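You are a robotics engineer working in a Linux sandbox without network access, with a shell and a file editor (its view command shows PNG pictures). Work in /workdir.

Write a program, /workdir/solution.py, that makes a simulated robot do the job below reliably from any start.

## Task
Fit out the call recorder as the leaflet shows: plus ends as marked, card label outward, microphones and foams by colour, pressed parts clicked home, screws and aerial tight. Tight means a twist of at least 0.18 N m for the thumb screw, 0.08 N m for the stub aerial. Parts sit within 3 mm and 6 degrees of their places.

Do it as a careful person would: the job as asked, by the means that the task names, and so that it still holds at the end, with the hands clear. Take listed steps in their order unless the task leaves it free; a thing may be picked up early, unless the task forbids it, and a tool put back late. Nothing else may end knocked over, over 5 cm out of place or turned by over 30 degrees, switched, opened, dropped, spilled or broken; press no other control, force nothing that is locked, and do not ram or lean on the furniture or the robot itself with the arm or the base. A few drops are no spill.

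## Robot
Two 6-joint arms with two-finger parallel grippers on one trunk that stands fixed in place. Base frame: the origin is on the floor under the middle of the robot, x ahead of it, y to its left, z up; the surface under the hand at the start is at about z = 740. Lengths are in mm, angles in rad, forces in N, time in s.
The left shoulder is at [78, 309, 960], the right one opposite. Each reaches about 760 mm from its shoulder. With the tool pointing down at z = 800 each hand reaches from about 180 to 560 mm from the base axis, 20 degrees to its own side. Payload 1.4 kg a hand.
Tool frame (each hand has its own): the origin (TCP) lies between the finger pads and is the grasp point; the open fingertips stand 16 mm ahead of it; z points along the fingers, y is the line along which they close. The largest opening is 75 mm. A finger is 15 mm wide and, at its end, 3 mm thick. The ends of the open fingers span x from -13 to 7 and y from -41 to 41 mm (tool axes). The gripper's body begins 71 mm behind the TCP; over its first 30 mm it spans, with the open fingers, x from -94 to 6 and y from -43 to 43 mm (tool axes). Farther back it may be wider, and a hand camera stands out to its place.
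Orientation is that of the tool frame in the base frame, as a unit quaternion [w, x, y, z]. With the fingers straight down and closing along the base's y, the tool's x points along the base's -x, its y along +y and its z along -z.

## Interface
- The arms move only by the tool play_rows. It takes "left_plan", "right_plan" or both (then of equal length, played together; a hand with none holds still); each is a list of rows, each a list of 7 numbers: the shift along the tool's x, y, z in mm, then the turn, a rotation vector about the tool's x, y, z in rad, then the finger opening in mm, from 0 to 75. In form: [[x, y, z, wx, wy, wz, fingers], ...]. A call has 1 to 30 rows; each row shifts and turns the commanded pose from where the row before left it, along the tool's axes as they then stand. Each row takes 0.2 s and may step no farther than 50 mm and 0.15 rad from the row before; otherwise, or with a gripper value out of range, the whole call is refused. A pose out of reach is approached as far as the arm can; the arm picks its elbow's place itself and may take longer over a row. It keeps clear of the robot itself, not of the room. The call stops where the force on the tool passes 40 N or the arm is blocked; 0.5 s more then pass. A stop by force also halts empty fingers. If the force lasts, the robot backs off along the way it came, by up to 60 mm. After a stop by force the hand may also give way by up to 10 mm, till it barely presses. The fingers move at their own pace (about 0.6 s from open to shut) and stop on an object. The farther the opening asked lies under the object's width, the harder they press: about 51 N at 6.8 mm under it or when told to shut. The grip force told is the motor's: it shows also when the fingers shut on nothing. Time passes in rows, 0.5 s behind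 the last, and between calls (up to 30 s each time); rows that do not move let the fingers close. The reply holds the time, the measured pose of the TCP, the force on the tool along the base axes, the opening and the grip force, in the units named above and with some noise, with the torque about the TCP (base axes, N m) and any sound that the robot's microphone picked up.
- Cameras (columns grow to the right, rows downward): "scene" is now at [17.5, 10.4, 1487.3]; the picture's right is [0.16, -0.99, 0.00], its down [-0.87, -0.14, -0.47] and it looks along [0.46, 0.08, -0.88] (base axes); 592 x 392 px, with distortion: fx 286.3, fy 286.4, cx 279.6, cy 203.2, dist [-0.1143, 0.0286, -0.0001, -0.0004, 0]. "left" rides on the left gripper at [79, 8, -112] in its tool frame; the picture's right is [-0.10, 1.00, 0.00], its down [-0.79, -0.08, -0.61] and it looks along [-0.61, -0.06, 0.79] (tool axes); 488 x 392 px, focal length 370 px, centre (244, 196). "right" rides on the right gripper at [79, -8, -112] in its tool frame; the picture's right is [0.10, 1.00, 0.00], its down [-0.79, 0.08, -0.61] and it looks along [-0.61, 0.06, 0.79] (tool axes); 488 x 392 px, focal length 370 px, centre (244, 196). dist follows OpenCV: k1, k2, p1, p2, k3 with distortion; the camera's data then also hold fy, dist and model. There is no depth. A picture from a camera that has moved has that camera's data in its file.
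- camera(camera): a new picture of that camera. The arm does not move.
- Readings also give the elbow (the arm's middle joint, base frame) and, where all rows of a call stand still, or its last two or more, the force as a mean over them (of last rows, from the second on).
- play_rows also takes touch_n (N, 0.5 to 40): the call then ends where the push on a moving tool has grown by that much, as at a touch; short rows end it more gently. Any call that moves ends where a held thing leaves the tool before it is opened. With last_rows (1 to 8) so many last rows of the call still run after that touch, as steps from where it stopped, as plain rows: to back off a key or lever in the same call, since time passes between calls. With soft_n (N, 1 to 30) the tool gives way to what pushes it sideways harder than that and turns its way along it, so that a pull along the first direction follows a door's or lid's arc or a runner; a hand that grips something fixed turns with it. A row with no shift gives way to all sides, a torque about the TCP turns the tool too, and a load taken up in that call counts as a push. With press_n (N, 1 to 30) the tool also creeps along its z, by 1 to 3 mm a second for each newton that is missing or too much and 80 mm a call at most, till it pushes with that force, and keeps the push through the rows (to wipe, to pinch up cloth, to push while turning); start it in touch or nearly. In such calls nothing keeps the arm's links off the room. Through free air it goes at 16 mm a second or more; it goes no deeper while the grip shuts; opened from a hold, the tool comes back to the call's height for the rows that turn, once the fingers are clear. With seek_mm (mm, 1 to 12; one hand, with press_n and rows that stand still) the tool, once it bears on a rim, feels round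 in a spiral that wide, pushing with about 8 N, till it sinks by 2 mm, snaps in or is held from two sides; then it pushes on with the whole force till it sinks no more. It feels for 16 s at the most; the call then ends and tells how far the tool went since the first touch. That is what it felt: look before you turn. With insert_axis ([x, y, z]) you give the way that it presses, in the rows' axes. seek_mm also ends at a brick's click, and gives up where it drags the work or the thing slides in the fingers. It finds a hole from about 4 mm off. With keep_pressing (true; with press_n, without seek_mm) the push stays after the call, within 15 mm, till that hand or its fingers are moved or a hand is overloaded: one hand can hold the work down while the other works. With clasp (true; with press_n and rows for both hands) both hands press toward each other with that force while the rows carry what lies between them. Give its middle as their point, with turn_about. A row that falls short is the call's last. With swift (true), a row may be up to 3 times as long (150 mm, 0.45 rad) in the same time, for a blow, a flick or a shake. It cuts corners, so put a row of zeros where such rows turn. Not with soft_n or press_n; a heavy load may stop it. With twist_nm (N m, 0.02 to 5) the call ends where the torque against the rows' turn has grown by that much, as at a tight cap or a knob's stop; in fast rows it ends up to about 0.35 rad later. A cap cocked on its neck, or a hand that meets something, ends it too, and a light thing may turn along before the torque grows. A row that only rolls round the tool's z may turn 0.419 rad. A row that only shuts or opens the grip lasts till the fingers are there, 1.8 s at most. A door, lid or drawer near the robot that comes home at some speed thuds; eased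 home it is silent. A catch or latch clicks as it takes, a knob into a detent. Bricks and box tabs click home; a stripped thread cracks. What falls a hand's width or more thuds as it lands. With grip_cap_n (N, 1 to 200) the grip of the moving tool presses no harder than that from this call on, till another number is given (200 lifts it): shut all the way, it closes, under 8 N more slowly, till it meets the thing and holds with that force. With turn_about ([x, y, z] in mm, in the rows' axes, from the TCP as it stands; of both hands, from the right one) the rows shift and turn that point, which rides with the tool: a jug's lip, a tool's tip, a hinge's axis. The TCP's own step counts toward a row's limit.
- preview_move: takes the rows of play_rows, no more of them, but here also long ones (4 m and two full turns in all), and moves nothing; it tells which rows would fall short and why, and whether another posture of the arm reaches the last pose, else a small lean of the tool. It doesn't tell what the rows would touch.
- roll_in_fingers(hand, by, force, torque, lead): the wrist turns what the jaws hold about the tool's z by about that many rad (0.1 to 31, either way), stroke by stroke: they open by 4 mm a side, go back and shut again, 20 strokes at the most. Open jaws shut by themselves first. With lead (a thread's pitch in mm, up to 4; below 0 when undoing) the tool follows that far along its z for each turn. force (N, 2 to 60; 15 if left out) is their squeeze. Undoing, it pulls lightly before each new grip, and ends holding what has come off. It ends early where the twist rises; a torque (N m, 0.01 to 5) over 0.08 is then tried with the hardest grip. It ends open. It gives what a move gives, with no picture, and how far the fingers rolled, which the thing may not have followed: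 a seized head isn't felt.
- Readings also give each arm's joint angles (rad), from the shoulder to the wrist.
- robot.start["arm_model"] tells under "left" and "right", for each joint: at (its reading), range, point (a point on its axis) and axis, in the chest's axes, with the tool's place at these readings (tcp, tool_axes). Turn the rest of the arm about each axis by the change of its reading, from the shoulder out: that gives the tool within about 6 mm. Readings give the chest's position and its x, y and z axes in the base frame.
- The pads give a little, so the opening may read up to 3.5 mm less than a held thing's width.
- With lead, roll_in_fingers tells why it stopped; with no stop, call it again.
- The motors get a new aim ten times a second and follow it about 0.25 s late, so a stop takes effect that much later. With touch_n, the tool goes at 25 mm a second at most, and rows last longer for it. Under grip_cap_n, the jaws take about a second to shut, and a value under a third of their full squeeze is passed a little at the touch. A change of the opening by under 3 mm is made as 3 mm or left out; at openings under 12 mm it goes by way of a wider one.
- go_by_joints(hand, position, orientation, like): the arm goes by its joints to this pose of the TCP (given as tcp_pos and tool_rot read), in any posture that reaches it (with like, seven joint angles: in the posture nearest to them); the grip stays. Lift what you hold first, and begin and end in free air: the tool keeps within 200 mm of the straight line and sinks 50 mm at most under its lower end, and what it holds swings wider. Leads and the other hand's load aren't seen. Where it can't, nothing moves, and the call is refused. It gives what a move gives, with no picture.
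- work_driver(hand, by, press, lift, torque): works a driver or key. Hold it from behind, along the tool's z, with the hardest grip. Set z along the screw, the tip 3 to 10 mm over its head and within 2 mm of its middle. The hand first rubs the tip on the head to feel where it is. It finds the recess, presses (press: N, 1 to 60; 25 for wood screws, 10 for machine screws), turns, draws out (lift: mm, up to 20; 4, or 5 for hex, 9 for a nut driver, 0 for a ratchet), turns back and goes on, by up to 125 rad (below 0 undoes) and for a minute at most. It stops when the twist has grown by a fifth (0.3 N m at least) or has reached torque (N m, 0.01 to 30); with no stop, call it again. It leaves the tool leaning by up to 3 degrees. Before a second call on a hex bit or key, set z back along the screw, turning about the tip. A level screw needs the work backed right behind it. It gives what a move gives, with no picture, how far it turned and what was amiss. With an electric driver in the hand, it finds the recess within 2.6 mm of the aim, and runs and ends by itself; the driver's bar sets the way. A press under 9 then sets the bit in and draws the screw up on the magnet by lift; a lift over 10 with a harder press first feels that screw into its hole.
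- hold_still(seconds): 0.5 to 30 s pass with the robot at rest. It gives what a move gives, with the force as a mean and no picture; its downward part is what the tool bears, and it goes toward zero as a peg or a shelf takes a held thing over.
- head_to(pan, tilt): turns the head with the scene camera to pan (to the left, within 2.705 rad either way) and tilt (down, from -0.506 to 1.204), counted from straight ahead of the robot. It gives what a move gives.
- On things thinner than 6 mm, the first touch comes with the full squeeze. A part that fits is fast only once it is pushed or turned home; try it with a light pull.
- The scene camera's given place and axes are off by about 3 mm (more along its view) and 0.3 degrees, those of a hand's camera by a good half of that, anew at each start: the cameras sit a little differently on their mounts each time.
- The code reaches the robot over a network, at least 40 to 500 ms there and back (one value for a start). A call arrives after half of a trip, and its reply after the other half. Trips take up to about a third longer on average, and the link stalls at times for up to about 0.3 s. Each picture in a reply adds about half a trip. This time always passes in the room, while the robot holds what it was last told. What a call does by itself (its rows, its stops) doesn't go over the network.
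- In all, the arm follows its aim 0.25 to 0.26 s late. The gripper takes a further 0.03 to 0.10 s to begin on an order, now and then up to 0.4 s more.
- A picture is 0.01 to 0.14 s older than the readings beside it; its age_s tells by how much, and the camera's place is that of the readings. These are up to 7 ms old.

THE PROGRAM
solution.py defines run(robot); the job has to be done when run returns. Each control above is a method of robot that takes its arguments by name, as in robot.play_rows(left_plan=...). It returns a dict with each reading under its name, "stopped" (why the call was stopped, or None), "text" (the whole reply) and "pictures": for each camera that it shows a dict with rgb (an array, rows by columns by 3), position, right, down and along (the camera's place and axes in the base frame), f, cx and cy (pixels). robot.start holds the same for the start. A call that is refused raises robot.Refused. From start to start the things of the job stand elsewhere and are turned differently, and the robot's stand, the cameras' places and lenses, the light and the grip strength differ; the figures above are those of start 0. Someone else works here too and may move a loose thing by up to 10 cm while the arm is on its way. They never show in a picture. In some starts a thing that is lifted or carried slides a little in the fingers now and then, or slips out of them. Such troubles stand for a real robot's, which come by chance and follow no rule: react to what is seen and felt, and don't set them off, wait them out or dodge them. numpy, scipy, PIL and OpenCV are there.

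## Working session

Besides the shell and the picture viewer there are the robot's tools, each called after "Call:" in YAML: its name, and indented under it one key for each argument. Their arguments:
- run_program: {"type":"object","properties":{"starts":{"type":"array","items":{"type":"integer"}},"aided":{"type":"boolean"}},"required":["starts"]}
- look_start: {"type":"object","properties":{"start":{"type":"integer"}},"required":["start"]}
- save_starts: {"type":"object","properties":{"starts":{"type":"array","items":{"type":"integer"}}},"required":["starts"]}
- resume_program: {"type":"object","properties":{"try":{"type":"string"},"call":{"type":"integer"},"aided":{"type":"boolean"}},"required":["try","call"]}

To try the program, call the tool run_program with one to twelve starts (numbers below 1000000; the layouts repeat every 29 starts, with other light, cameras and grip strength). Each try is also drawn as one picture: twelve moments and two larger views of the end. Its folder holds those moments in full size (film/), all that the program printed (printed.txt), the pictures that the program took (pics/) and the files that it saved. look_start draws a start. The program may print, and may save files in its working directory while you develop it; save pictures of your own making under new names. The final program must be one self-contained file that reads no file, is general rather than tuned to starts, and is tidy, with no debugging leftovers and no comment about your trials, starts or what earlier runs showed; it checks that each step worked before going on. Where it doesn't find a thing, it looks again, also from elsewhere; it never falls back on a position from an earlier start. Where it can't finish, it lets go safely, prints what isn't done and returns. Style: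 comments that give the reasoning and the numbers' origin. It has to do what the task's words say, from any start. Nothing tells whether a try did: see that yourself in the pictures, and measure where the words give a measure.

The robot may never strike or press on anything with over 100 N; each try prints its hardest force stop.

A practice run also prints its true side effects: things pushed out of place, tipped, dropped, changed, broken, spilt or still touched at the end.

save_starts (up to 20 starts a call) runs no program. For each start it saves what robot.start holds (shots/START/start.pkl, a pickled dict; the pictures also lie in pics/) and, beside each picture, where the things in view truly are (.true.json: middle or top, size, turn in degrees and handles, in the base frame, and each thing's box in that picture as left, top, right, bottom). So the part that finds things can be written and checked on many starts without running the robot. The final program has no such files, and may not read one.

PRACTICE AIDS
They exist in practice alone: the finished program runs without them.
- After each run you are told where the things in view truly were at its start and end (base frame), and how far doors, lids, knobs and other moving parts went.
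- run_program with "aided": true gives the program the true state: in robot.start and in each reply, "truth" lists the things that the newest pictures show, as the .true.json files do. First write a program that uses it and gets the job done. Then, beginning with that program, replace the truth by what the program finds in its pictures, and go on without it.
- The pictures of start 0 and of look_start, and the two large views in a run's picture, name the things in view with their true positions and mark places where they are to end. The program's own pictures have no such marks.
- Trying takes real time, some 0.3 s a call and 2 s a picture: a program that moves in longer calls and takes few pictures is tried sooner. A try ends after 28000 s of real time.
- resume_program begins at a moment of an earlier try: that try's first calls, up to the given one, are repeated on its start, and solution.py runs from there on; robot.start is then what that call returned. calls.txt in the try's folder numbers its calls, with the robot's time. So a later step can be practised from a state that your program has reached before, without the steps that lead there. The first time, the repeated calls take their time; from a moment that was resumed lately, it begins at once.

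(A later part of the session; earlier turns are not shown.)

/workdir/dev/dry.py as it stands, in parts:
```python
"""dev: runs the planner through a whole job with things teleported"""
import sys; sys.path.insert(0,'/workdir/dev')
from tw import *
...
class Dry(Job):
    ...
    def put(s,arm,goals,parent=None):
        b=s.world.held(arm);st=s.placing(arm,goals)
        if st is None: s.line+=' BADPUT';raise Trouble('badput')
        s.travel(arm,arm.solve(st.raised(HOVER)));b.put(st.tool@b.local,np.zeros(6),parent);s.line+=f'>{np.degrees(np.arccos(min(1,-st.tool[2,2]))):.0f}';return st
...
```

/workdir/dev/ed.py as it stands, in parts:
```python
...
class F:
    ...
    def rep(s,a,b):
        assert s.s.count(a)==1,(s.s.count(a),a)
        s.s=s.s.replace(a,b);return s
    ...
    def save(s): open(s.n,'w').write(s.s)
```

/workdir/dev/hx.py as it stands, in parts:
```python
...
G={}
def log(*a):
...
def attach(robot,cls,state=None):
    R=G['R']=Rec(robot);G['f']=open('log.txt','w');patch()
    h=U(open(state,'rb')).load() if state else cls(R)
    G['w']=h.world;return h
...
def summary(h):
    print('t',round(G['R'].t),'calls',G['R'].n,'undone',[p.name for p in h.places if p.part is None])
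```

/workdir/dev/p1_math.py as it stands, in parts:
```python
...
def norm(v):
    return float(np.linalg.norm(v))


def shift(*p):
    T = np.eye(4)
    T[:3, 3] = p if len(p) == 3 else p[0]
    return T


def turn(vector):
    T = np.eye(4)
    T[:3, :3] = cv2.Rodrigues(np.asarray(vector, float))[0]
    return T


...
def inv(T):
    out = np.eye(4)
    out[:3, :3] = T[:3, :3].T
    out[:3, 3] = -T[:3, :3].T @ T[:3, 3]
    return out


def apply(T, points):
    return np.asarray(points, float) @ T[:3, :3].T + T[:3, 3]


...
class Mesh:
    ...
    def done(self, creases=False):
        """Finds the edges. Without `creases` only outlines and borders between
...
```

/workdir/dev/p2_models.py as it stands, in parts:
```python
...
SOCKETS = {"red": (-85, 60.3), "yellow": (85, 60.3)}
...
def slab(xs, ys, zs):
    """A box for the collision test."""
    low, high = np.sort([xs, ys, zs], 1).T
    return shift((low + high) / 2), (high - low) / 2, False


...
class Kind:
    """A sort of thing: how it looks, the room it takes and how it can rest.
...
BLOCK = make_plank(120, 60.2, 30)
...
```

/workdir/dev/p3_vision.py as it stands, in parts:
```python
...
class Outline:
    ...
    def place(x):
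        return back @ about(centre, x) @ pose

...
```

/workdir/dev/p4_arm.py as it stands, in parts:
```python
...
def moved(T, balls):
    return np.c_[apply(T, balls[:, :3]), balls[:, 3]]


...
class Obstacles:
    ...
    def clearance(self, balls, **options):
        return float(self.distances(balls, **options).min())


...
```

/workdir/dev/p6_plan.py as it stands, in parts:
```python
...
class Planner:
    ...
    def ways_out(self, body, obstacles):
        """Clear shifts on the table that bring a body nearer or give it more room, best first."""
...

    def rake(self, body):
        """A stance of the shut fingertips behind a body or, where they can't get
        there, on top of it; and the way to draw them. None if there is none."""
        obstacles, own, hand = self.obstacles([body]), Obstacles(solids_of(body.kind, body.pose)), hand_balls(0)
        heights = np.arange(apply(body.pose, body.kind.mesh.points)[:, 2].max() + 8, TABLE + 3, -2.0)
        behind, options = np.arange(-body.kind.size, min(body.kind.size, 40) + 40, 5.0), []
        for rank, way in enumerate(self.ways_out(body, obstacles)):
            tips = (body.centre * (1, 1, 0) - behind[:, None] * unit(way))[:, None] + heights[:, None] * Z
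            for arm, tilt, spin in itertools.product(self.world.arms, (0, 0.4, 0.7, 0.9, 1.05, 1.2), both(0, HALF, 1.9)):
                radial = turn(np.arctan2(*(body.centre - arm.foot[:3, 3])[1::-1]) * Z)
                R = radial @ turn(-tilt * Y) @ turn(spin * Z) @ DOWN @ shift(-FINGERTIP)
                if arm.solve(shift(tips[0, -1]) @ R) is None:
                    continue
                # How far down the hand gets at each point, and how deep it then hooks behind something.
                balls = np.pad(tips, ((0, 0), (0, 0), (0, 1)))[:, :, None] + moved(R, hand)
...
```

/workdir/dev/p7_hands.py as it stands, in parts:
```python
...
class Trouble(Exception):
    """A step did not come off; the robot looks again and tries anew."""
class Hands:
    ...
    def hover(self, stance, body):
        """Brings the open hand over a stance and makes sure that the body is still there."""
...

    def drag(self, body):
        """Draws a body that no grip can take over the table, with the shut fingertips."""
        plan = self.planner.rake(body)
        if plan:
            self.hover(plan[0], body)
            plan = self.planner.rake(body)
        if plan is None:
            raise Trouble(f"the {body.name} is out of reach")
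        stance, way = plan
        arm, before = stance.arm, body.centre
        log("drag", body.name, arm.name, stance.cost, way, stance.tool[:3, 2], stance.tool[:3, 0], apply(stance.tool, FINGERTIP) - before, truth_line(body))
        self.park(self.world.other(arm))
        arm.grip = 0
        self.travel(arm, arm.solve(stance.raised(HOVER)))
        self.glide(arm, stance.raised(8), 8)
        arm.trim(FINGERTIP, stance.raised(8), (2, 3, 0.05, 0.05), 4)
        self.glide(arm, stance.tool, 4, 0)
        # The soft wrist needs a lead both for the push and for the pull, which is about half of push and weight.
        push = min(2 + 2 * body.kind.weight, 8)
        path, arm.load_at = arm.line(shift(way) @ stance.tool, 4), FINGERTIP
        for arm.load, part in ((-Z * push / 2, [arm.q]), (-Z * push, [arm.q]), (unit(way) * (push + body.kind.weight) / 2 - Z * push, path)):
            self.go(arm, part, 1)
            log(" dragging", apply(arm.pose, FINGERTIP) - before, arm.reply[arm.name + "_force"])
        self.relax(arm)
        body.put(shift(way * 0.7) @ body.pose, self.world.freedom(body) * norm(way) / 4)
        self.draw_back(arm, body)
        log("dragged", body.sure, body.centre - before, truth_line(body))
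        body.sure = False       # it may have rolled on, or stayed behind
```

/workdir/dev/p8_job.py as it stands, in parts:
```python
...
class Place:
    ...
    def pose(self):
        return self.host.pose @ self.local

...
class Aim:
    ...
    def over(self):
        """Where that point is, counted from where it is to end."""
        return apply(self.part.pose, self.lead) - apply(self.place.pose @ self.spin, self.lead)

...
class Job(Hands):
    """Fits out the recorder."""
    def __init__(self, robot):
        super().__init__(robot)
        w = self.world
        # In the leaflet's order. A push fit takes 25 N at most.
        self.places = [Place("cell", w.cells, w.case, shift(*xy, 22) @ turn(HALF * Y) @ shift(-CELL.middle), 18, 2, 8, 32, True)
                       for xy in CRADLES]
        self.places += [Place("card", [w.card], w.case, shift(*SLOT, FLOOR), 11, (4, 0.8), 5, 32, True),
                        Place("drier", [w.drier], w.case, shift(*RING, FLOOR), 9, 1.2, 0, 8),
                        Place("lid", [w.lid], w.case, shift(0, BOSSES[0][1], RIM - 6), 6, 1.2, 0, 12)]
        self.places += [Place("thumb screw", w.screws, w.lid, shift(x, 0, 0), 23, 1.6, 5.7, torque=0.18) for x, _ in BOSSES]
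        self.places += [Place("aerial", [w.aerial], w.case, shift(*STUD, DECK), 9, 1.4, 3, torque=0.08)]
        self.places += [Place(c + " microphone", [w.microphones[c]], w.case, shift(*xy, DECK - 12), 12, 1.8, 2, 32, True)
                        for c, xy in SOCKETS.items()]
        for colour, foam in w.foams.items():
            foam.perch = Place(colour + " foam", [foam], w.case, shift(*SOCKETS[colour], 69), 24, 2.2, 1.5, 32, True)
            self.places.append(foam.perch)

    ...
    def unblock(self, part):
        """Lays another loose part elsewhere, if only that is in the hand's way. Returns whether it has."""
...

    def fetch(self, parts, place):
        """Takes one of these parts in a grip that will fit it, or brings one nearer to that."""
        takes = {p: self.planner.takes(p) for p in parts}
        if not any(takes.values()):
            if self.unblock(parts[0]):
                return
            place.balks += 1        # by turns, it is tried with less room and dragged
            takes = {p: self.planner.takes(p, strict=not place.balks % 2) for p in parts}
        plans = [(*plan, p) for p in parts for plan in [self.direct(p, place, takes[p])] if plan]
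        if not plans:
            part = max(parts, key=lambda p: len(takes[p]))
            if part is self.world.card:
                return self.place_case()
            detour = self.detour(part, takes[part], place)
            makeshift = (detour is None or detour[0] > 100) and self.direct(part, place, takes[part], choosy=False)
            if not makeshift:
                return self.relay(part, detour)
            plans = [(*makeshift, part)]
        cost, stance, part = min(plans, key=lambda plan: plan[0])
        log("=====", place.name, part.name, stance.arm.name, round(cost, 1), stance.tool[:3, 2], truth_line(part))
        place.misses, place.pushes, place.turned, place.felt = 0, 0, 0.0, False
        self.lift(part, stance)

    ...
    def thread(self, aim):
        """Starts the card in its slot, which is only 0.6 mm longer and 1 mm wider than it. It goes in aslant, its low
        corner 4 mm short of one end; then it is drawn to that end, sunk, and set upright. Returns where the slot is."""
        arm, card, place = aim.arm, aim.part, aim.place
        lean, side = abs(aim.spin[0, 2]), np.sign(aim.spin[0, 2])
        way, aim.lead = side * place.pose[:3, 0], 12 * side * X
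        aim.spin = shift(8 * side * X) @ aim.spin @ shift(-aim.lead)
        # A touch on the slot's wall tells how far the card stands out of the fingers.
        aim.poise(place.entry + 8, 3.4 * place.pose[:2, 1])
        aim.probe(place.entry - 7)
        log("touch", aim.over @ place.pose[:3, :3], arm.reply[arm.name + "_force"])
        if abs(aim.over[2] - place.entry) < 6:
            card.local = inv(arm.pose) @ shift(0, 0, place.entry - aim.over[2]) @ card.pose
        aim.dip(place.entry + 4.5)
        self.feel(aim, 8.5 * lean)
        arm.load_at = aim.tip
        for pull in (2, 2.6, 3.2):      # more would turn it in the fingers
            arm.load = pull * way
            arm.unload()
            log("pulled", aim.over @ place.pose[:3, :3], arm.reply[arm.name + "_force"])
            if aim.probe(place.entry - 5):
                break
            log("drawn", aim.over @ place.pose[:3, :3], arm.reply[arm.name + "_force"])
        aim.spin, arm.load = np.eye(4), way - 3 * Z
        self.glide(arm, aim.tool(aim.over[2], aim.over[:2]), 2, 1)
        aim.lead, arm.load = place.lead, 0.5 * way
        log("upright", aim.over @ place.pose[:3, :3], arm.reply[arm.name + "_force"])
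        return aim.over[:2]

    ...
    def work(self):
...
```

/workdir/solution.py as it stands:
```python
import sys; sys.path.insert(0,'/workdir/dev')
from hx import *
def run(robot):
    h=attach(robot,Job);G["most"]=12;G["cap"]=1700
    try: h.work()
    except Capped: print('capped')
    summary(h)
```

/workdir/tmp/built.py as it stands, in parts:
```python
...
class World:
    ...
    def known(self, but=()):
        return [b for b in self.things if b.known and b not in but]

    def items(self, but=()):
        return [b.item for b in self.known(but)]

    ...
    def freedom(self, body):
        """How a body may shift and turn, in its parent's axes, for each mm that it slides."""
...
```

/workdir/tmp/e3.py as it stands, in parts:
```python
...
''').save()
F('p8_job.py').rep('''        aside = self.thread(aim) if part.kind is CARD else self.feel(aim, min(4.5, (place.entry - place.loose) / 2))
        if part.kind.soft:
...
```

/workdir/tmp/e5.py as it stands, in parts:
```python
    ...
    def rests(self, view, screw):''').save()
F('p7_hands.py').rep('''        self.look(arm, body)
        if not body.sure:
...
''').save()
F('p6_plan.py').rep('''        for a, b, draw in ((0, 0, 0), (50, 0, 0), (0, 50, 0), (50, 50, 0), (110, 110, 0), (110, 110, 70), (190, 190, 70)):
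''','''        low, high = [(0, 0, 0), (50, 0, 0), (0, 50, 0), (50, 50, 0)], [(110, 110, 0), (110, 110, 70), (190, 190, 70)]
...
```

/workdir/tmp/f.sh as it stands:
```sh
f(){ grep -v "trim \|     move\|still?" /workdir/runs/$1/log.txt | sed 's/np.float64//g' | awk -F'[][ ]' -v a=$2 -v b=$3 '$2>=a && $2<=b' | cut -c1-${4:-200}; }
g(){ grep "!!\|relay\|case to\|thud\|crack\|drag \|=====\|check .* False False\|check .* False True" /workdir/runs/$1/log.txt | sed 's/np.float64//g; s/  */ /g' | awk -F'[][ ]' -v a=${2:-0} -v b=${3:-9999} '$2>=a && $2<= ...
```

```bash
cd /workdir && ls runs/034_start89/ov | tail -12; . tmp/f.sh; f 034_start89 1380 1500 220 | tail -40; g 034_start115 900 1100
```

```text
1314.jpg
1314.pkl
1318.jpg
1318.pkl
1333.jpg
1333.pkl
1337.jpg
1337.pkl
1340.jpg
1340.pkl
1392.jpg
1392.pkl
[1383 2309] shut 20.5 14.7
[1384 2312]  stroke 5 0.18 18.5 [ 2.33  0.42  2.11 -0.01  0.01 -0.05] [-1.5, -1.0, 2.9] 20.5 
[1392 2320] look right [('case', (0.55), (0.8)), ('aerial', (0.68), (1.0))] ov/1392.jpg
[1392 2320] check aerial True True 0 True [0.24 0.86 0.01] [349.0, -182.0, 815.0] yaw -74.0 tilt 0 [348.0, -122.0, 764.0] yaw -179.0 tilt 0
[1392 2320] advance red microphone
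[1392 2320] !! Trying again: the red microphone is out of reach
[1395 2333] advance red microphone
[1395 2333] !! Trying again: the red microphone is out of reach
[1397 2341] advance red microphone
[1397 2341] !! Trying again: the red microphone is out of reach
[1399 2350] advance red microphone
[1399 2350] !! Trying again: the red microphone is out of reach
[1401 2359] advance red microphone
[1401 2359] !! Trying again: the red microphone is out of reach
[1403 2367] advance red microphone
[1403 2367] !! Trying again: the red microphone is out of reach
[953 1846] drag red microphone right 1.31 [24.25 14. 0. ] [ 0.36 0.14 -0.92] [ 0.35 -0.94 -0. ] [-1.59 -0.92 11.09] [588.0, -
[968 1869] !! Trying again: the red microphone is out of reach
[970 1880] relay red microphone right 17.8 [ 320. -167.48 752.25] [-0. -1. -0.07]
[1004 1943] ===== red microphone red microphone right 5.3 [ 0.01 0.63 -0.77] [316.0, -199.0, 750.0] yaw -3.0 tilt 94
[1039 1993] check red microphone False False 0 True [1.96 1.72 0.01] [369.0, 88.0, 802.0] yaw -151.0 tilt 0 [309.0, 3.0, 764.
[1061 2034] ===== yellow microphone yellow microphone right 3.3 [-0. 0.01 -1. ] [538.0, -146.0, 790.0] yaw -89.0 tilt 0
```

View /workdir/runs/034_start89/film.png

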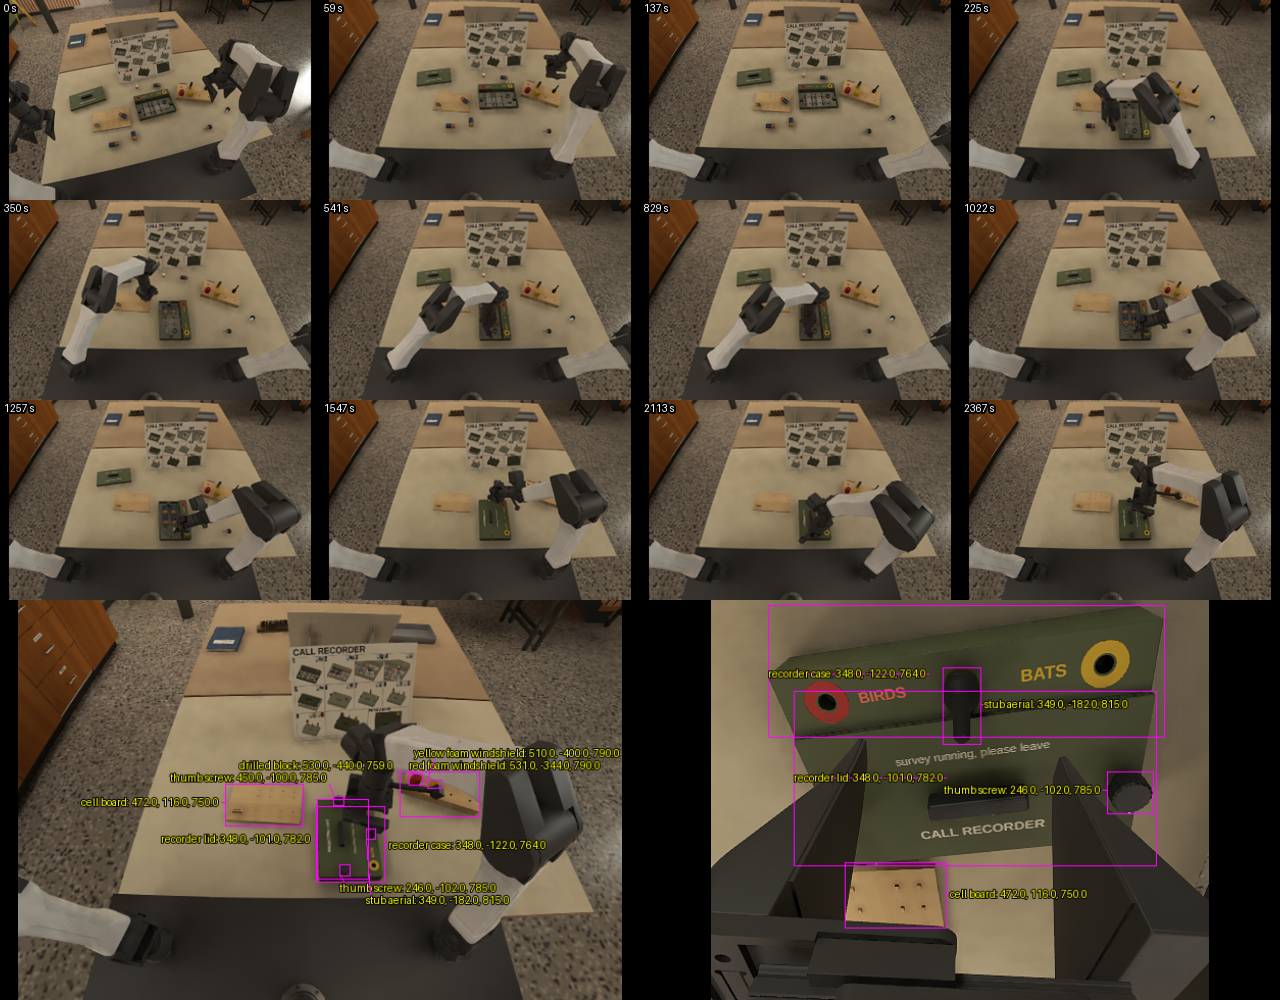

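```bash
cd /workdir && . tmp/f.sh; g 034_start89 0 1392 130 | head -50; grep -n "touch\|pulled\|drawn\|upright\|glided" runs/034_start89/log.txt | sed 's/np.float64//g' | cut -c1-120 | head -60
```

```text
[70 161] case to [ 350. -125.] 3.14 right 45 [-0.02 0.5 -0.87] []
[96 203] ===== cell cell 2 right 2.8 [-0. -0. -1.] [334.0, 3.0, 753.0] yaw -178.0 tilt 0
[133 255] ===== cell cell 1 right 3.1 [ 0.01 0.28 -0.96] [312.0, 116.0, 753.0] yaw -92.0 tilt 0
[178 317] ===== cell cell 4 left 4.1 [-0.16 -0.18 -0.97] [470.0, 42.0, 762.0] yaw 47.0 tilt 63
[216 385] relay cell 3 right 9.0 [337.01 22.99 752.71] [-0.71 0.71 -0. ]
[245 437] ===== cell cell 3 right 2.8 [-0.06 0.06 -1. ] [312.0, 37.0, 753.0] yaw 135.0 tilt 46
[280 488] ===== card card left 3.8 [-0.02 -0.26 -0.97] [442.0, 196.0, 765.0] yaw -94.0 tilt 0
[317 547] !! Trying again: the card did not go down into its place
[426 697] !! Trying again: the card did not go down into its place
[475 772] !! Trying again: the card did not go down into its place
[525 849] !! Trying again: the card did not go down into its place
[579 931] ===== drier drier right 4.0 [ 0.67 0.2 -0.71] [674.0, -80.0, 755.0] yaw -109.0 tilt 0
[659 1044] !! Trying again: the drier did not go down into its place
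[750 1155] !! Trying again: the drier did not find its way in
[841 1268] !! Trying again: the drier did not find its way in
[856 1291] ===== drier drier right 2.4 [ 0. 0. -1.] [322.0, 84.0, 755.0] yaw 29.0 tilt 0
[909 1369] relay lid left 14.9 [340. 280. 734.] [0. 0. 1.]
[941 1424] ===== lid lid left 2.7 [ 0.23 0.13 -0.97] [339.0, 279.0, 760.0] yaw -150.0 tilt 0
[993 1497] ===== thumb screw screw 2 right 4.1 [-0.04 0.57 -0.82] [277.0, -415.0, 753.0] yaw 95.0 tilt 90
[1033 1558] check screw 2 False False 0 True [1.01 6.61 0.01] [450.0, -101.0, 791.0] yaw -120.0 tilt 0 [348.0, -122.0, 764.0] yaw 
[1134 1801] relay screw 1 right 8.1 [303.81 23.81 752.76] [ 0.71 0.71 -0. ]
[1158 1842] ===== thumb screw screw 1 left 4.2 [-0.4 -0.4 -0.82] [318.0, 41.0, 752.0] yaw -45.0 tilt 90
[1191 1898] check screw 1 False False 0 True [0.65 5.63 0.01] [246.0, -102.0, 791.0] yaw 68.0 tilt 0 [348.0, -122.0, 764.0] yaw -1
[1287 2132] ===== aerial aerial right 3.3 [ 0. 0. -1.] [532.0, -522.0, 804.0] yaw -111.0 tilt 0
[1333 2195] check aerial False False 0 True [0.48 3.79 0. ] [349.0, -182.0, 818.0] yaw -80.0 tilt 0 [348.0, -122.0, 764.0] yaw -17
[1392 2320] !! Trying again: the red microphone is out of reach
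94:[124 244] glided [-0.63 -0.01  5.9 ] [2.0, 0.4, 4.6]
144:[168 304] glided [-0.85 -0.    8.84] [1.3, 0.2, 5.4]
179:[205 370] glided [-0.56  0.28 10.54] [1.7, -3.0, 3.0]
240:[271 477] glided [-1.72 -1.18  5.53] [0.8, 0.2, 5.2]
270:[304 529] touch [0.62 3.26 9.46] [-1.7, 2.5, 4.5]
281:[311 538] pulled [ 6.16 -1.31 11.61] [0.6, 0.4, 0.2]
282:[313 541] drawn [14.04 -3.6  11.39] [1.4, 0.6, 5.0]
283:[314 542] pulled [25.67 -6.39 15.57] [2.0, -1.8, -0.9]
284:[316 545] upright [ 35.8  -16.3    0.65] [1.9, -2.3, -0.1]
285:[317 547] glided [-35.74  16.31   0.92] [3.2, -2.9, -0.4]
312:[346 595] touch [ 4.2  -0.79  5.75] [-1.4, 2.7, 3.9]
427:[423 693] pulled [5.27 7.35 9.55] [0.8, -1.7, 0.0]
428:[425 696] upright [10.71  7.26  3.51] [-1.8, 3.7, 2.5]
429:[426 697] glided [-10.08  -8.36   5.25] [3.4, -3.4, 0.2]
457:[456 746] touch [ 0.85  4.8  11.44] [-0.6, 3.3, 6.4]
466:[462 754] pulled [ 7.63 -0.85 11.25] [2.2, -3.3, -0.7]
467:[465 758] drawn [ 9.53 -0.6   9.69] [3.5, 0.4, 6.3]
468:[466 760] pulled [ 9.56  0.04 11.84] [2.6, -0.2, -0.1]
469:[469 764] drawn [10.62 -0.32 10.19] [2.4, 0.5, 6.1]
470:[470 765] pulled [13.83 -0.45 13.37] [0.9, 0.0, -0.7]
471:[474 771] upright [35.33 -8.55  0.99] [2.8, -3.2, 0.5]
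472:[475 772] glided [-34.95   8.75   1.5 ] [1.1, -2.0, -0.4]
494:[502 817] touch [ 0.    3.56 10.24] [-1.0, 1.9, 5.6]
507:[510 827] pulled [ 7.06 -0.17 10.99] [2.9, -2.7, -0.7]
508:[513 832] drawn [ 8.98 -0.41  9.29] [0.7, 3.5, 4.2]
509:[514 833] pulled [ 8.96  0.65 11.61] [4.3, -2.2, -0.3]
510:[517 837] drawn [9.95 0.24 9.84] [3.4, -0.3, 6.3]
511:[518 839] pulled [ 9.84  0.8  12.13] [3.8, -1.1, 0.2]
512:[521 843] drawn [10.65  0.6  10.42] [3.9, 0.6, 6.2]
513:[522 845] upright [ 6.31  0.35 10.57] [-2.1, 3.2, 3.6]
514:[523 846] glided [-6.34 -1.7  10.  ] [1.5, 0.2, 4.4]
533:[550 892] touch [ 0.61  3.55 10.54] [-0.8, 2.1, 5.8]
542:[556 899] pulled [ 4.39 -0.5  10.  ] [3.4, -3.4, 0.0]
543:[559 903] drawn [ 5.62 -0.46  7.04] [0.6, 2.1, 4.2]
544:[560 905] pulled [5.33 0.01 8.79] [3.2, -1.3, -0.3]
545:[563 909] drawn [ 6.38 -0.2   7.11] [1.0, 2.7, 4.3]
546:[564 910] pulled [6.06 0.32 8.9 ] [4.8, -1.7, -0.4]
547:[567 914] drawn [ 6.66 -0.21  7.23] [4.2, 1.4, 5.3]
548:[568 916] upright [ 2.22 -0.45  6.61] [-1.9, 2.6, 3.5]
549:[569 917] glided [-1.93 -0.48  6.55] [-1.8, 3.7, 3.7]
644:[657 1041] glided [-1.76 -0.7   3.76] [-2.3, -9.8, 20.7]
889:[900 1358] glided [ 0.38 -1.58  0.55] [-0.4, 1.2, 12.4]
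986:[984 1486] glided [ 1.26 -1.18 -0.07] [1.0, 0.7, 3.2]
1032:[1027 1551] glided [-1.97 -0.22  5.97] [-2.4, -2.8, 5.8]
1183:[1185 1891] glided [ 0.   -0.11  5.05] [1.6, 3.5, 7.2]
1320:[1327 2188] glided [ 0.12 -0.45  3.01] [-0.7, 2.7, 11.7]
```

```bash
cd /workdir && for d in runs/03[2-4]_*; do echo "== $d"; awk '/===== card/{p=1} /check card True/{p=0} p' $d/log.txt | grep "touch\|hop\|pulled\|drawn\|upright\|!!" | sed 's/np.float64//g; s/  */ /g' | cut -c1-100 | awk '{printf "%s | ", $0} END{print ""}' | sed 's/\[[0-9]* [0-9]*\] //g' | cut -c1-700; done 2>/dev/null | head -70
```

```text
== runs/032_start76
touch [ 1.18 3.76 13.44] [-1.2, 2.1, 7.9] | hop [0.29 0.08] -> [-0.33 -0.64 8.78] [-0.4, 0.1, 1.1] [1.22 2.37] | pulled [-6.57 -1.11 9.27] [0.8, -2.0, -1.0] | drawn [-7.34 -1.06 6.85] [-0.3, -0.2, 3.4] | pulled [-8.03 -1.25 7.49] [0.7, -3.5, -1.5] | drawn [-8.14 -1.09 6.68] [-1.1, -2.0, 4.1] | pulled [-8.63 -1.04 7.59] [0.8, -4.7, -0.9] | drawn [-9.08 -1.28 6.61] [-1.4, -0.4, 4.3] | upright [-3.91 -1.12 5.42] [-0.2, 2.7, 2.2] | 
== runs/032_start77
touch [ 0.24 3.44 11.1 ] [-1.6, 3.2, 6.3] | hop [-0.09 -0.24] -> [-1.44 -0.81 8.12] [-1.1, 1.4, 1.1] [1.29 2.45] | pulled [-3.69 -0.66 7.75] [0.5, -1.8, -0.4] | drawn [-4.35 -0.58 6.46] [-1.1, -1.2, 1.0] | pulled [-4.59 0. 6.99] [-0.2, -3.0, -0.3] | upright [-1.06 -0.48 4.37] [-1.1, 2.1, 1.8] | 
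== runs/032_start80
touch [-1.03 3.13 10.51] [-0.7, 2.2, 4.8] | hop [0.25 0.19] -> [ 0.91 -0.29 9.76] [-0.8, 1.3, 1.1] [3.11 1.59] | pulled [ 9.91 -1.18 11.2 ] [1.2, -0.7, 0.1] | drawn [16.39 -0.65 9.75] [0.3, 1.4, 4.3] | pulled [29.19 -3.92 12.82] [2.0, -1.5, 0.2] | upright [32.83 -8.17 -0.36] [2.9, -2.5, 2.0] | !! Trying again: the card did not go down into its place | touch [ 0.11 3.9 11.73] [-0.9, 1.6, 7.3] | hop [-0.23 0.19] -> [ 1.58 -0.22 7.72] [-1.7, 0.1, 2.9] [2.31 1.44] | pulled [ 4.63 -0.15 8.82] [2.1, -1.8, -0.6] | drawn [ 5.43 -0.54 7.29] [1.7, -0.8, 2.6] | pulled [ 5.7 -0.48 8. ] [4.6, -2.8, -0.7] | drawn [ 6.39 -0.8 7.14] [1.2, 1.2, 5.7] | pulled [ 6.21 -0.21 8.04] [3.6, -1.3, 0.5] | drawn [ 6.68
== runs/032_start86
touch [-0.26 3.2 10.28] [-1.0, 2.1, 6.2] | hop [-0.26 0.07] -> [-1.55 -0.99 7.66] [1.1, 1.5, 2.1] [1.26 1.74] | pulled [-4.55 -1.62 8.96] [1.0, -3.5, 0.2] | drawn [-5.4 -2.03 7.19] [0.3, -0.5, 2.7] | pulled [-5.47 -1.77 8.54] [0.2, -3.3, -1.3] | drawn [-6.05 -1.94 7.15] [-1.2, -1.5, 2.7] | pulled [-5.63 -1.65 8.28] [0.0, -4.0, -0.4] | drawn [-6.11 -1.89 6.97] [-0.6, -3.2, 4.0] | upright [-1.27 -1.91 6.06] [-1.4, 2.9, 2.7] | 
== runs/033_start76

== runs/033_start77

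== runs/033_start80

== runs/033_start90

== runs/034_start103
touch [ 1.95 2.63 10.47] [-0.5, 1.3, 6.4] | hop [ 0.04 -0.04] -> [ 2.95 -0.95 7.07] [0.4, -0.3, 3.4] [1.39 1.28] | pulled [-5.16 0.61 6.75] [-0.7, -0.4, -1.8] | upright [-1.82 0.63 5.25] [1.3, -1.4, 1.0] | 
== runs/034_start104
touch [-0.64 3.05 11.99] [-4.1, -2.3, 9.5] | hop [0.27 0.07] -> [0.32 0.4 7. ] [-0.7, -0.1, 0.8] [1.87 1.35] | pulled [-3.1 -0.19 8.84] [0.0, 1.6, -1.5] | drawn [-2.93 0.23 6.06] [-4.0, -0.3, 6.5] | pulled [-3.48 -0.27 6.78] [-2.6, 1.1, 0.3] | upright [1.51 0.21 5.53] [2.7, 0.7, 0.8] | 
== runs/034_start107
touch [ 0.06 3.69 11.11] [-1.5, 1.2, 6.8] | hop [-0.11 -0.03] -> [0.32 0.48 8.13] [-2.1, 0.5, 3.0] [1.24 1.57] | pulled [ 6.68 0.87 10.07] [1.4, -1.5, -0.5] | drawn [7.86 2.03 8.71] [-1.1, 0.1, 4.7] | pulled [ 8.12 1.81 10.11] [0.5, -2.3, -0.1] | drawn [8.76 2.41 8.39] [-1.9, -1.2, 4.2] | pulled [ 8.86 2.04 10.09] [0.4, -2.5, 0.1] | drawn [9.42 2.61 8.7 ] [-1.1, -0.7, 5.0] | upright [4.32 2.25 9.06] [-2.4, 1.4, 2.6] | 
== runs/034_start110
touch [0.32 3.2 9.86] [-0.9, 2.5, 4.7] | hop [-0.11 0.16] -> [-1.41 -0.89 10.13] [-1.4, 1.6, 0.6] [1.32 1.77] | hop [-0.26 -1.5 ] -> [-0.93 -0.49 8.61] [0.2, 1.7, 1.1] [1.32 1.77] | pulled [-2.53 -0.29 9.22] [0.7, -3.4, -0.6] | drawn [-3.3 -0.34 6.51] [0.6, -0.7, 2.1] | pulled [-3.6 -0.25 7.76] [1.2, -2.1, -1.2] | upright [ 0.54 -0.39 3.87] [-2.4, 3.7, 3.4] | 
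== runs/034_start112
touch [-0.74 3.36 9.49] [-2.5, 4.7, 4.3] | hop [ 0.14 -0.18] -> [-1.37 -0.78 7.53] [-1.1, 2.4, 2.3] [1.2 1.87] | pulled [-1.53 -0.76 8.52] [0.1, -2.7, -1.1] | drawn [-2.32 -0.96 6.28] [-1.5, 2.8, 2.3] | pulled [-2.1 -0.35 7.83] [1.3, -4.2, -0.7] | upright [ 1.11 -1.17 4.51] [-1.7, 2.6, 3.6] | 
== runs/034_start115
touch [0.38 2.98 9.23] [-1.5, 2.5, 6.0] | hop [0.27 0.07] -> [-2.28 -0.65 8.18] [0.3, -0.1, 0.7] [1.29 1.58] | pulled [-3.38 -0.98 9.31] [1.3, -2.5, -1.1] | drawn [-4.49 -1.5 6.66] [0.4, -0.3, 1.9] | pulled [-4.41 -1.27 7.69] [0.9, -2.6, -1.0] | drawn [-4.79 -1.41 6.02] [0.9, -2.5, 2.9] | pulled [-4.77 -1.27 6.9 ] [0.3, -2.5, -1.3] | upright [-0.34 -1.73 4.87] [-1.2, 2.1, 1.6] | 
== runs/034_start87
touch [ 0.23 3.54 11.28] [-0.3, 1.3, 6.1] | hop [0.39 0.04] -> [2.28 1.18 6.73] [-0.1, 0.9, 0.8] [1.7 2.65] | pulled [4.13 0.7 7.21] [1.3, -1.4, -1.0] | drawn [4.71 0.47 6.72] [0.4, -1.1, 6.5] | pulled [4.93 0.49 7.1 ] [1.6, -3.1, -0.7] | drawn [5.55 0.59 6.84] [-0.4, -2.5, 5.9] | pulled [5.44 0.5 7.07] [0.5, -2.5, 0.0] | drawn [6.02 0.57 6.8 ] [1.3, -2.0, 6.5] | upright [1.25 1.11 5.31] [-1.2, -0.4, 2.8] | 
== runs/034_start89
touch [0.62 3.26 9.46] [-1.7, 2.5, 4.5] | hop [0.06 0.15] -> [ 1.1 -1.17 8.67] [-0.5, 1.7, 3.0] [1.4 1.23] | pulled [ 6.16 -1.31 11.61] [0.6, 0.4, 0.2] | drawn [14.04 -3.6 11.39] [1.4, 0.6, 5.0] | pulled [25.67 -6.39 15.57] [2.0, -1.8, -0.9] | upright [ 35.8 -16.3 0.65] [1.9, -2.3, -0.1] | !! Trying again: the card did not go down into its place | touch [ 4.2 -0.79 5.75] [-1.4, 2.7, 3.9] | hop [-0.02 -0.02] -> [ 0.16 0.14 11.84] [-0.7, 3.0, 4.0] [1.66 1.34] | hop [0.08 0.35] -> [ 0.78 1.66 11.88] [-1.4, 1.8, 4.7] [1.66 1.34] | hop [-0.5 -0.74] -> [-0.97 0.11 11.86] [-3.0, 3.8, 3.8] [1.66 1.34] | hop [0.47 1. ] -> [ 1.02 2.18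 11.9 ] [0.3, 1.5, 4.4] [1.66 1.34] | hop [-0.17 -1.92] -> [-0.66 0.
== runs/034_start92
touch [-0.43 3.05 11.01] [-1.5, 1.4, 6.0] | hop [0.1 0.07] -> [0.8 0.54 7.36] [-0.1, -0.1, 3.7] [1.21 1.5 ] | pulled [-6.47 -1.06 9.02] [-1.0, -0.1, 0.0] | drawn [-6.67 -0.21 6.66] [-1.4, 2.6, 4.3] | pulled [-7.26 -0.69 8.01] [0.2, 1.7, -0.6] | drawn [-7.21 -0.01 6.74] [-3.1, 3.4, 3.3] | pulled [-7.74 -0.55 7.86] [0.2, 2.3, -0.1] | drawn [-7.4 -0.14 6.76] [-3.0, 3.7, 4.8] | upright [-2.65 -0.12 6.89] [2.3, -0.4, 1.5] | 
== runs/034_start94
touch [-0.68 3.07 10.12] [-1.2, 1.4, 6.5] | hop [-0.2 0.05] -> [-3.82 -0.27 6.89] [-0.9, 2.0, 3.0] [1.2 1.51] | pulled [-4.91 -0.37 7.82] [2.2, -3.3, 0.5] | drawn [-5.69 -0.76 6.64] [-0.2, 0.0, 4.3] | pulled [-6.27 -0.84 7.7 ] [0.1, -1.4, -0.8] | drawn [-6.59 -0.99 6.54] [-0.5, -3.2, 4.4] | pulled [-6.18 -0.77 7.7 ] [1.0, -4.7, 0.2] | drawn [-6.79 -1.07 6.38] [-1.4, -1.4, 4.3] | upright [-1.59 -1.32 7.15] [-1.6, 3.1, 3.6] | 
== runs/034_start96
touch [-0.14 3.83 9.95] [-0.7, 1.3, 6.7] | hop [-0.08 0. ] -> [0.36 0.69 8.54] [-0.2, 0.7, 4.0] [1.3 1.61] | pulled [ 3.62 1.7 10.14] [-0.1, -0.7, 0.2] | drawn [4.4 2.46 6.99] [-0.2, -2.0, 3.3] | pulled [4.44 2.22 8.38] [0.3, -2.8, -1.1] | drawn [4.82 2.59 6.83] [0.0, -2.3, 5.0] | pulled [5.08 2.27 8.35] [1.5, -3.9, -0.8] | drawn [5.52 2.72 6.79] [-1.1, -2.4, 5.2] | upright [0.18 2.5 5.57] [-1.2, 1.2, 3.1] | 
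== runs/034_start97
touch [ 0.13 3.26 10.01] [-1.0, 2.8, 6.0] | hop [0.06 0.17] -> [-1.1 -0.58 8.6 ] [0.5, 0.8, 1.3] [1.25 1.71] | pulled [-3.3 -0.48 8.82] [-0.2, -2.1, -1.3] | drawn [-3.71 -0.19 6.94] [-0.4, -0.5, 1.8] | pulled [-3.78 -0.01 7.68] [0.7, -3.1, -0.6] | drawn [-4.16 0.13 6.68] [-0.2, -2.3, 3.7] | pulled [-4.49 0.37 7.35] [0.3, -3.6, 0.4] | drawn [-5.53 0.25 6.26] [-1.4, -0.9, 3.5] | upright [ 0.08 -0.19 6.18] [-1.6, 1.2, 3.4] | 
```

```bash
cd /workdir && for d in runs/02[5-9]_* runs/03[0-4]_*; do [ -f $d/log.txt ] || continue; r=$(awk '/===== drier/{p=1} p&&/===== drier/{printf "%s ", $0} p&&/ hop /{n++} p&&/!!/{printf "[%d hops FAIL] ", n; n=0} /check drier/{printf "[%d hops %s] ", n, $5; n=0} /check drier True/{p=0}' $d/log.txt | sed 's/np.float64//g; s/  */ /g; s/\[[0-9]* [0-9]*\] ===== drier drier//g; s/ yaw [-0-9.]*//g; s/\[[0-9.]*, [-0-9.]*, [0-9.]*\]//g'); [ -n "$r" ] && echo "${d#runs/} $r" | cut -c1-230; done
```

```text
025_start64  left 3.1 [ 0.42 0.27 -0.87]  tilt 0 [2 hops FAIL]  left 3.2 [ 0.16 -0.53 -0.84]  tilt 37 [1 hops True] 
025_start66  left 2.3 [-0.01 -0.01 -1. ]  tilt 0 [1 hops True] 
025_start68  left 5.2 [ 0.7 -0.11 -0.7 ]  tilt 0 [1 hops True] 
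028_start60  right 4.1 [ 0.69 0.19 -0.7 ]  tilt 0 [1 hops True] 
028_start66  left 2.3 [-0.01 -0.02 -1. ]  tilt 0 [1 hops True] 
028_start68  left 4.2 [ 0.63 -0.19 -0.76]  tilt 0 [0 hops FAIL]  left 5.6 [ 0.69 0.13 -0.71]  tilt 0 [3 hops True] 
028_start69  right 3.4 [ 0.58 0.28 -0.76]  tilt 0 [2 hops True] 
029_start69  left 3.5 [ 0.55 -0.32 -0.77]  tilt 0 [1 hops True] 
029_start71  right 3.3 [ 0.61 0.21 -0.77]  tilt 0 [1 hops True] 
029_start77  right 2.6 [ 0.09 0.24 -0.97]  tilt 0 [1 hops True] 
029_start79  left 2.5 [-0. 0.01 -1. ]  tilt 0 [1 hops True] 
029_start82  right 2.3 [ 0. -0. -1.]  tilt 0 [1 hops True] 
029_start86  left 3.3 [ 0.48 0.14 -0.87]  tilt 0 [2 hops True] 
034_start103  left 2.8 [ 0.26 0.07 -0.96]  tilt 0 [1 hops True] 
034_start104  right 2.4 [-0.01 -0. -1. ]  tilt 0 [2 hops True] 
034_start107  left 3.6 [ 0.66 0.03 -0.75]  tilt 0 [2 hops False] [0 hops True] 
034_start110  right 4.5 [ 0.44 -0.44 -0.78]  tilt 90 [1 hops True] 
034_start112  right 2.3 [ 0. -0. -1.]  tilt 0 [1 hops True] 
034_start115  left 3.3 [ 0.47 0.15 -0.87]  tilt 0 [1 hops True] 
034_start87  right 5.2 [ 0.45 -0.45 -0.77]  tilt 90 [1 hops True] 
034_start89  right 4.0 [ 0.67 0.2 -0.71]  tilt 0 [8 hops FAIL] [12 hops FAIL] [12 hops FAIL]  right 2.4 [ 0. 0. -1.]  tilt 0 [3 hops True] 
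034_start92  left 2.3 [-0.01 0.01 -1. ]  tilt 0 [1 hops True] 
034_start94  left 3.1 [ 0.49 -0.13 -0.86]  tilt 0 [1 hops True] 
034_start96  left 2.3 [ 0.01 0. -1. ]  tilt 0 [1 hops True] 
034_start97  left 5.3 [ 0.69 -0.18 -0.7 ]  tilt 0 [1 hops True] 
```

```bash
cd /workdir && sed -n 33,60p dev/p2_models.py; sed -n 150,175p dev/p2_models.py; grep -n "def circle" -A4 dev/p1_math.py
```

```text
class Kind:
    """A sort of thing: how it looks, the room it takes and how it can rest.
    A rest is (tilt of its axis, height of its middle over what it rests on)."""

    def __init__(self, mesh, solids, rests=((0, None),), turns=1, weight=0.0):
        self.mesh, self.solids, self.weight = mesh, solids, weight      # the weight in N, where it matters
        self.soft = False
        self.twin = None            # the turn end for end, where the thing then looks much the same
        self.turns = turns          # how often it looks the same in a full turn; 0 if round
        self.length = mesh.points[:, 2].max()
        self.middle = np.array([0, 0, self.length / 2])
        self.size = np.linalg.norm(mesh.points - self.middle, axis=1).max()
        self.big = self.size > 100
        self.rests = [(tilt, self.length / 2 if height is None else height) for tilt, height in rests]
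        self.tilts = [tilt for tilt, height in rests if tilt or height is None]       # those on a bare top
        self.dots = mesh.dots(self.size / (9 if self.big else 6.5))
        balls = []
        for pose, half, is_round in solids:
            r = min(half.min(), 14)
            lines = [np.linspace(r - h, h - r, int((h - r) / max(r, 8) + 1.8)) for h in half]
            points = np.stack(np.meshgrid(*lines), -1).reshape(-1, 3)
            if is_round:
                points = points[np.hypot(*points[:, :2].T) <= half[0] - r + 0.01] if r == half[0] else \
                    np.vstack([circle(half[0] - r, (0, 0, z), 8) for z in lines[2]])
            balls += [(*p, r) for p in apply(pose, points)]
        self.balls = np.array(balls)




def dented(foam, opening):
    """A foam's mesh as it looks between the pads: narrower by most of the dent, and with its top in the hand's shade."""
    mesh = copy.copy(foam)
    mesh.points = foam.points * (1, np.interp(opening, (28, 31.8), (0.9, 1)), 1)
    mesh.light = np.interp([face[:, 2].mean() for face in foam.faces], (20, 36), (1, 0.35))
    return mesh


CASE, LID, LEAFLET, CARD = make_case(), make_lid(), make_leaflet(), make_card()
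BLOCK = make_plank(120, 60.2, 30)
# The board has sixteen pegs and, at x = -78, the card's holder.
BOARD = make_plank(110, 65, 8.6, [((-93, -63), (-40, -30), (8.6, 21))] + [
    ((x - 3, x + 3), (y - 2, y + 2), (8.6, 13)) for x in (-23, 14, 51, 88) for y in (-46.7, -23.3, 23.3, 46.7)])
CELL = make_round([(10.8, 0), (12.7, 0), (12.7, 31.6), (12.7, 47.4), (12.5, 48.1), (10.8, 48.1)],
                  [STEEL, BLUE, BLUE, ORANGE, BLUE, BLUE, STEEL], [(13, 0, 48.5)], [(1.571, 13), (0, None)], twin=24)
DRIER = make_round([(8.7, 0), (9.35, 0.7), (9.35, 9.1), (9.35, 20.9), (9.35, 29.3), (8.7, 30)],
                   [WHITE, WHITE, WHITE, ORANGE, WHITE, WHITE, WHITE], [(9.5, 0, 30)], [(0, None), (1.571, 9.5)])
SCREW = make_round([(11.4, 31.8), (12.75, 33.1), (12.75, 44.4), (11.4, 45.8)], [BLACK] * 5,
                   [(3, 0, 23), (6, 23, 32), (12.7, 32, 46)], [(1.571, 12.6), (1.26, 9), (np.pi, None), (0, 0)],
                   steel=[(1.7, 0), (2.7, 1.5), (2.7, 23), (6, 23), (6, 31.8)], twin=38.8)
SCREW_HEAD = 38.8 * Z
AERIAL = make_round([(10.4, 0), (10.4, 4.7), (10.4, 20), (4.4, 27), (4.4, 60.2), (3.4, 68.3)],
                    [BRASS, BRASS] + [BLACK] * 5, [(10.5, 0, 23), (4.5, 23, 69)], [(0, None), (1.571, 10.5), (1.71, 7.5)])
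MICROPHONES = {"red": make_microphone(RED), "yellow": make_microphone(YELLOW)}
90:def circle(radius, centre, n=24):
91-    a = 2 * np.pi * np.arange(n) / n
92-    return np.c_[radius * np.cos(a), radius * np.sin(a), np.zeros(n)] + centre
93-
94-
```

```bash
cd /workdir && grep -n "def make_plank" -A12 dev/p2_models.py; grep -n "weight=" dev/p2_models.py
```

```text
100:def make_plank(length, width, height, fittings=()):
101-    m, boxes = Mesh(), [((-length, length), (-width, width), (0, height)), *fittings]
102-    for box in boxes:
103-        m.box(*box, WOOD, sure=box is boxes[0])
104-    return Kind(m.done(creases=True), [slab(*box) for box in boxes], turns=2)
105-
106-
107-def make_leaflet():
108-    """An A3 sheet on a stand, leaning back by 33 degrees. It is known by its three darkest pictures."""
109-    lean, m, dark = turn(0.57 * Y), Mesh(), Mesh()
110-    m.face(apply(lean, [(0, 210, 2), (0, -210, 2), (0, -210, 301), (0, 210, 301)]), PAPER)
111-    for corners in ([(-77, 14), (-173, 14), (-173, 81), (-77, 81)], [(69, 42), (3, 14), (-19, 53), (45, 76)],
112-                    [(190, 136), (128, 112), (111, 135), (172, 159)]):
37:    def __init__(self, mesh, solids, rests=((0, None),), turns=1, weight=0.0):
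87:    return Kind(m.done(creases=True), solids, weight=8.5)
97:    return Kind(m.done(creases=True), [slab((-115, 115), (-60, 60), (0, 23)), slab((-35, 35), (-7, 7), (23, 41))], weight=2.2)
```

```bash
cd /workdir && cat > tmp/e1.py <<'EOF'
import sys; sys.path.insert(0,'/workdir/dev')
from ed import F
F('p2_models.py').rep("""    return Kind(m.done(creases=True), [slab(*box) for box in boxes], turns=2)
""","""    return Kind(m.done(creases=True), [slab(*box) for box in boxes], turns=2, weight=2e-5 * length * width * height)     # as pine
""").save()
F('p6_plan.py').rep("def rake(self, body):","def rake(self, body, ways=None):").rep(
"enumerate(self.ways_out(body, obstacles)):","enumerate(ways or self.ways_out(body, obstacles)):").save()
F('p7_hands.py').rep("""    def drag(self, body):
        \"\"\"Draws a body that no grip can take over the table, with the shut fingertips.\"\"\"
        plan = self.planner.rake(body)
        if plan:
            self.hover(plan[0], body)
            plan = self.planner.rake(body)
""","""    def drag(self, body, ways=None):
        \"\"\"Draws a body that no grip can take over the table, with the shut fingertips.\"\"\"
        plan = self.planner.rake(body, ways)
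        if plan:
            self.hover(plan[0], body)
            plan = self.planner.rake(body, ways)
""").save()
F('p8_job.py').rep("""    def fetch(self, parts, place):
""","""    def shunt(self, part):
        \"\"\"Draws the block, and what stands on it, a little away from a part that lies along it.
        It has to stay within 5 cm of its place. Returns whether it has.\"\"\"
        world, block = self.world, self.world.block
        if not block.known:
            return False
        gaps = {b: np.abs(apply(inv(block.pose), b.centre))[:2] - BLOCK.solids[0][1][:2] for b in world.known([block])}
        if not 0 < gaps[part].max() < 40:
            return False
        self.origin = block.centre if self.origin is None else self.origin
        left, wall = 26 - norm(block.centre - self.origin), block.pose[:3, gaps[part].argmax()]
        load = [b for b in gaps if gaps[b].max() < 0]
        obstacles = self.planner.obstacles([block, *load])
        ways = [apply(turn(a * Z), left * np.sign((block.centre - part.centre) @ wall) * wall) for a in (0, -0.4, 0.4)]
        ways = [way for way in ways if obstacles.clearance(moved(shift(way) @ block.pose, BLOCK.balls), table=False) > 5]
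        if left < 12 or not ways or not self.planner.rake(block, ways):
            return False
        for body in load:
            body.put(body.pose, world.freedom(body), block)
        self.drag(block, ways)
        return True

    def fetch(self, parts, place):
""").rep("""            if self.unblock(parts[0]):
                return
""","""            if self.unblock(parts[0]) or (place.balks and self.shunt(parts[0])):
                return
""").rep("""        w = self.world
        # In the leaflet's""","""        w = self.world
        self.origin = None      # where the block stood, if it has had to be moved
        # In the leaflet's""").rep("""                        for c, xy in SOCKETS.items()]
""","""                        for c, xy in reversed(SOCKETS.items())]
""").rep("""            log("pulled", aim.over @ place.pose[:3, :3], arm.reply[arm.name + "_force"])
""","""            log("pulled", aim.over @ place.pose[:3, :3], arm.reply[arm.name + "_force"])
            if norm(aim.over[:2]) > 12.5:       # the slot's end would have held it
                raise Trouble("the card has missed its slot")
""").save()
EOF
python tmp/e1.py
cat > dev/drv_mic.py <<'EOF'
import sys; sys.path.insert(0,'/workdir/dev')
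from hx import *
if not hasattr(Job,'_x'):
    Job._x=1
    adv0=Job.advance
    Job.advance=lambda s,p: True if not('microphone' in p.name or 'foam' in p.name) else adv0(s,p)
def run(robot):
    h=attach(robot,Job);G["most"]=8;G["cap"]=800;G['tr']=0
    try: h.work()
    except Capped: print('capped')
    summary(h)
EOF
cat > tmp/t15.py <<'EOF'
import sys; sys.path.insert(0,'/workdir/dev')
from hx import *
for st in sys.argv[1:]:
  h=load(st);w=h.world;h.origin=None
  h.drag=lambda b,ways:print('drag',b.name,ways,h.planner.rake(b,ways)[1],[x.name for x in w.things if x.parent is b],b.kind.weight)
  print(h.shunt(w.microphones['red']))
EOF
python tmp/t15.py runs/034_start89/state/1392.pkl runs/034_start115/state/0948.pkl; cat dev/dry.py | head -40
```

```text
drag block [array([-24.24,   9.39,  -0.02]), array([-18.67,  18.09,  -0.02]), array([-25.99,  -0.79,  -0.02])] [-35.43  13.73  -0.02] ['red foam', 'yellow foam', 'yellow microphone'] 4.3344000000000005
True
drag block [array([-26.  ,   0.13,  -0.01]), array([-23.9 ,  10.24,  -0.01]), array([-24.  , -10.01,  -0.01])] [-38.     0.19  -0.02] ['red foam', 'yellow foam', 'yellow microphone'] 4.3344000000000005
True
"""dev: runs the planner through a whole job with things teleported"""
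import sys; sys.path.insert(0,'/workdir/dev')
from tw import *
import p8_job
from p8_job import *
p8_job.truth_line=lambda b:None
TR=pickle.load(open('/workdir/tmp/truth9.pkl','rb'))
class Dry(Job):
    def __init__(s,n,poses):
        Arm.resync=lambda a:None
        r=Fake(pickle.load(open(f'/workdir/shots/{n%29}/start.pkl','rb')));r.Refused=KeyboardInterrupt
        super().__init__(r);w=s.world;s.line=f'{n}:'
        w.table=np.array([[195,-600],[968,600.]])
        for b in w.things:
            if b.name in poses: b.put(poses[b.name],np.zeros(6));b.sure=True
        w.card.put(w.card.pose,np.zeros(6),w.board)
        for a in w.arms: s.park(a)
    def survey(s): pass
    def locate(s): pass
    def recover(s): pass
    def travel(s,arm,goal,rest=2):
        if goal is None or not(s.planner.route(arm,goal,25.) or s.planner.route(arm,goal,10.) or s.planner.route(arm,goal,3.)): s.line+=' NOROUTE'
        if goal is not None: arm.q=goal
    def lift(s,body,st):
        a=st.arm;s.park(s.world.other(a));s.travel(a,a.solve(st.raised(HOVER)));a.q=a.solve(st.tool)
        body.put(a.pose@inv(st.grip.pose),np.zeros(6),a);s.grips[a]=st.grip;s.st=st
        s.line+=f' {a.name[0].upper()}:{body.name[0]+body.name[-1] if " " in body.name else body.name}{np.degrees(np.arccos(min(1,-st.tool[2,2]))):.0f}';a.q=a.solve(st.raised(HOVER))
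    def put(s,arm,goals,parent=None):
        b=s.world.held(arm);st=s.placing(arm,goals)
        if st is None: s.line+=' BADPUT';raise Trouble('badput')
        s.travel(arm,arm.solve(st.raised(HOVER)));b.put(st.tool@b.local,np.zeros(6),parent);s.line+=f'>{np.degrees(np.arccos(min(1,-st.tool[2,2]))):.0f}';return st
    def set_down(s,arm,goal): s.put(arm,[goal]);s.line+='(T)'
    def fit(s,arm,place):
        b=s.world.held(arm)
        if b.kind is CARD: s.line+=' LEAN'+''.join('01'[s.placing(arm,[place.pose@turn(a*Y)]) is not None] for a in (-.14,.14,-.09,.09))
        st=s.put(arm,place.goals(),place.host)
        if st.tool[2,2]<-.95 and not place.torque: place.felt=True
    def finish(s,part,place):
        if place.torque:
            run=max((s.sweep(a,part,part.pose,g) for a in s.world.arms for g in GRIPS[part.kind] if g.pose[2,2]<-.99),key=len);s.line+=f'(turn{len(run)})'
```

```bash
cd /workdir && cp dev/drv_mic.py solution.py && python -c "import solution"
```

```text
(no output)
```

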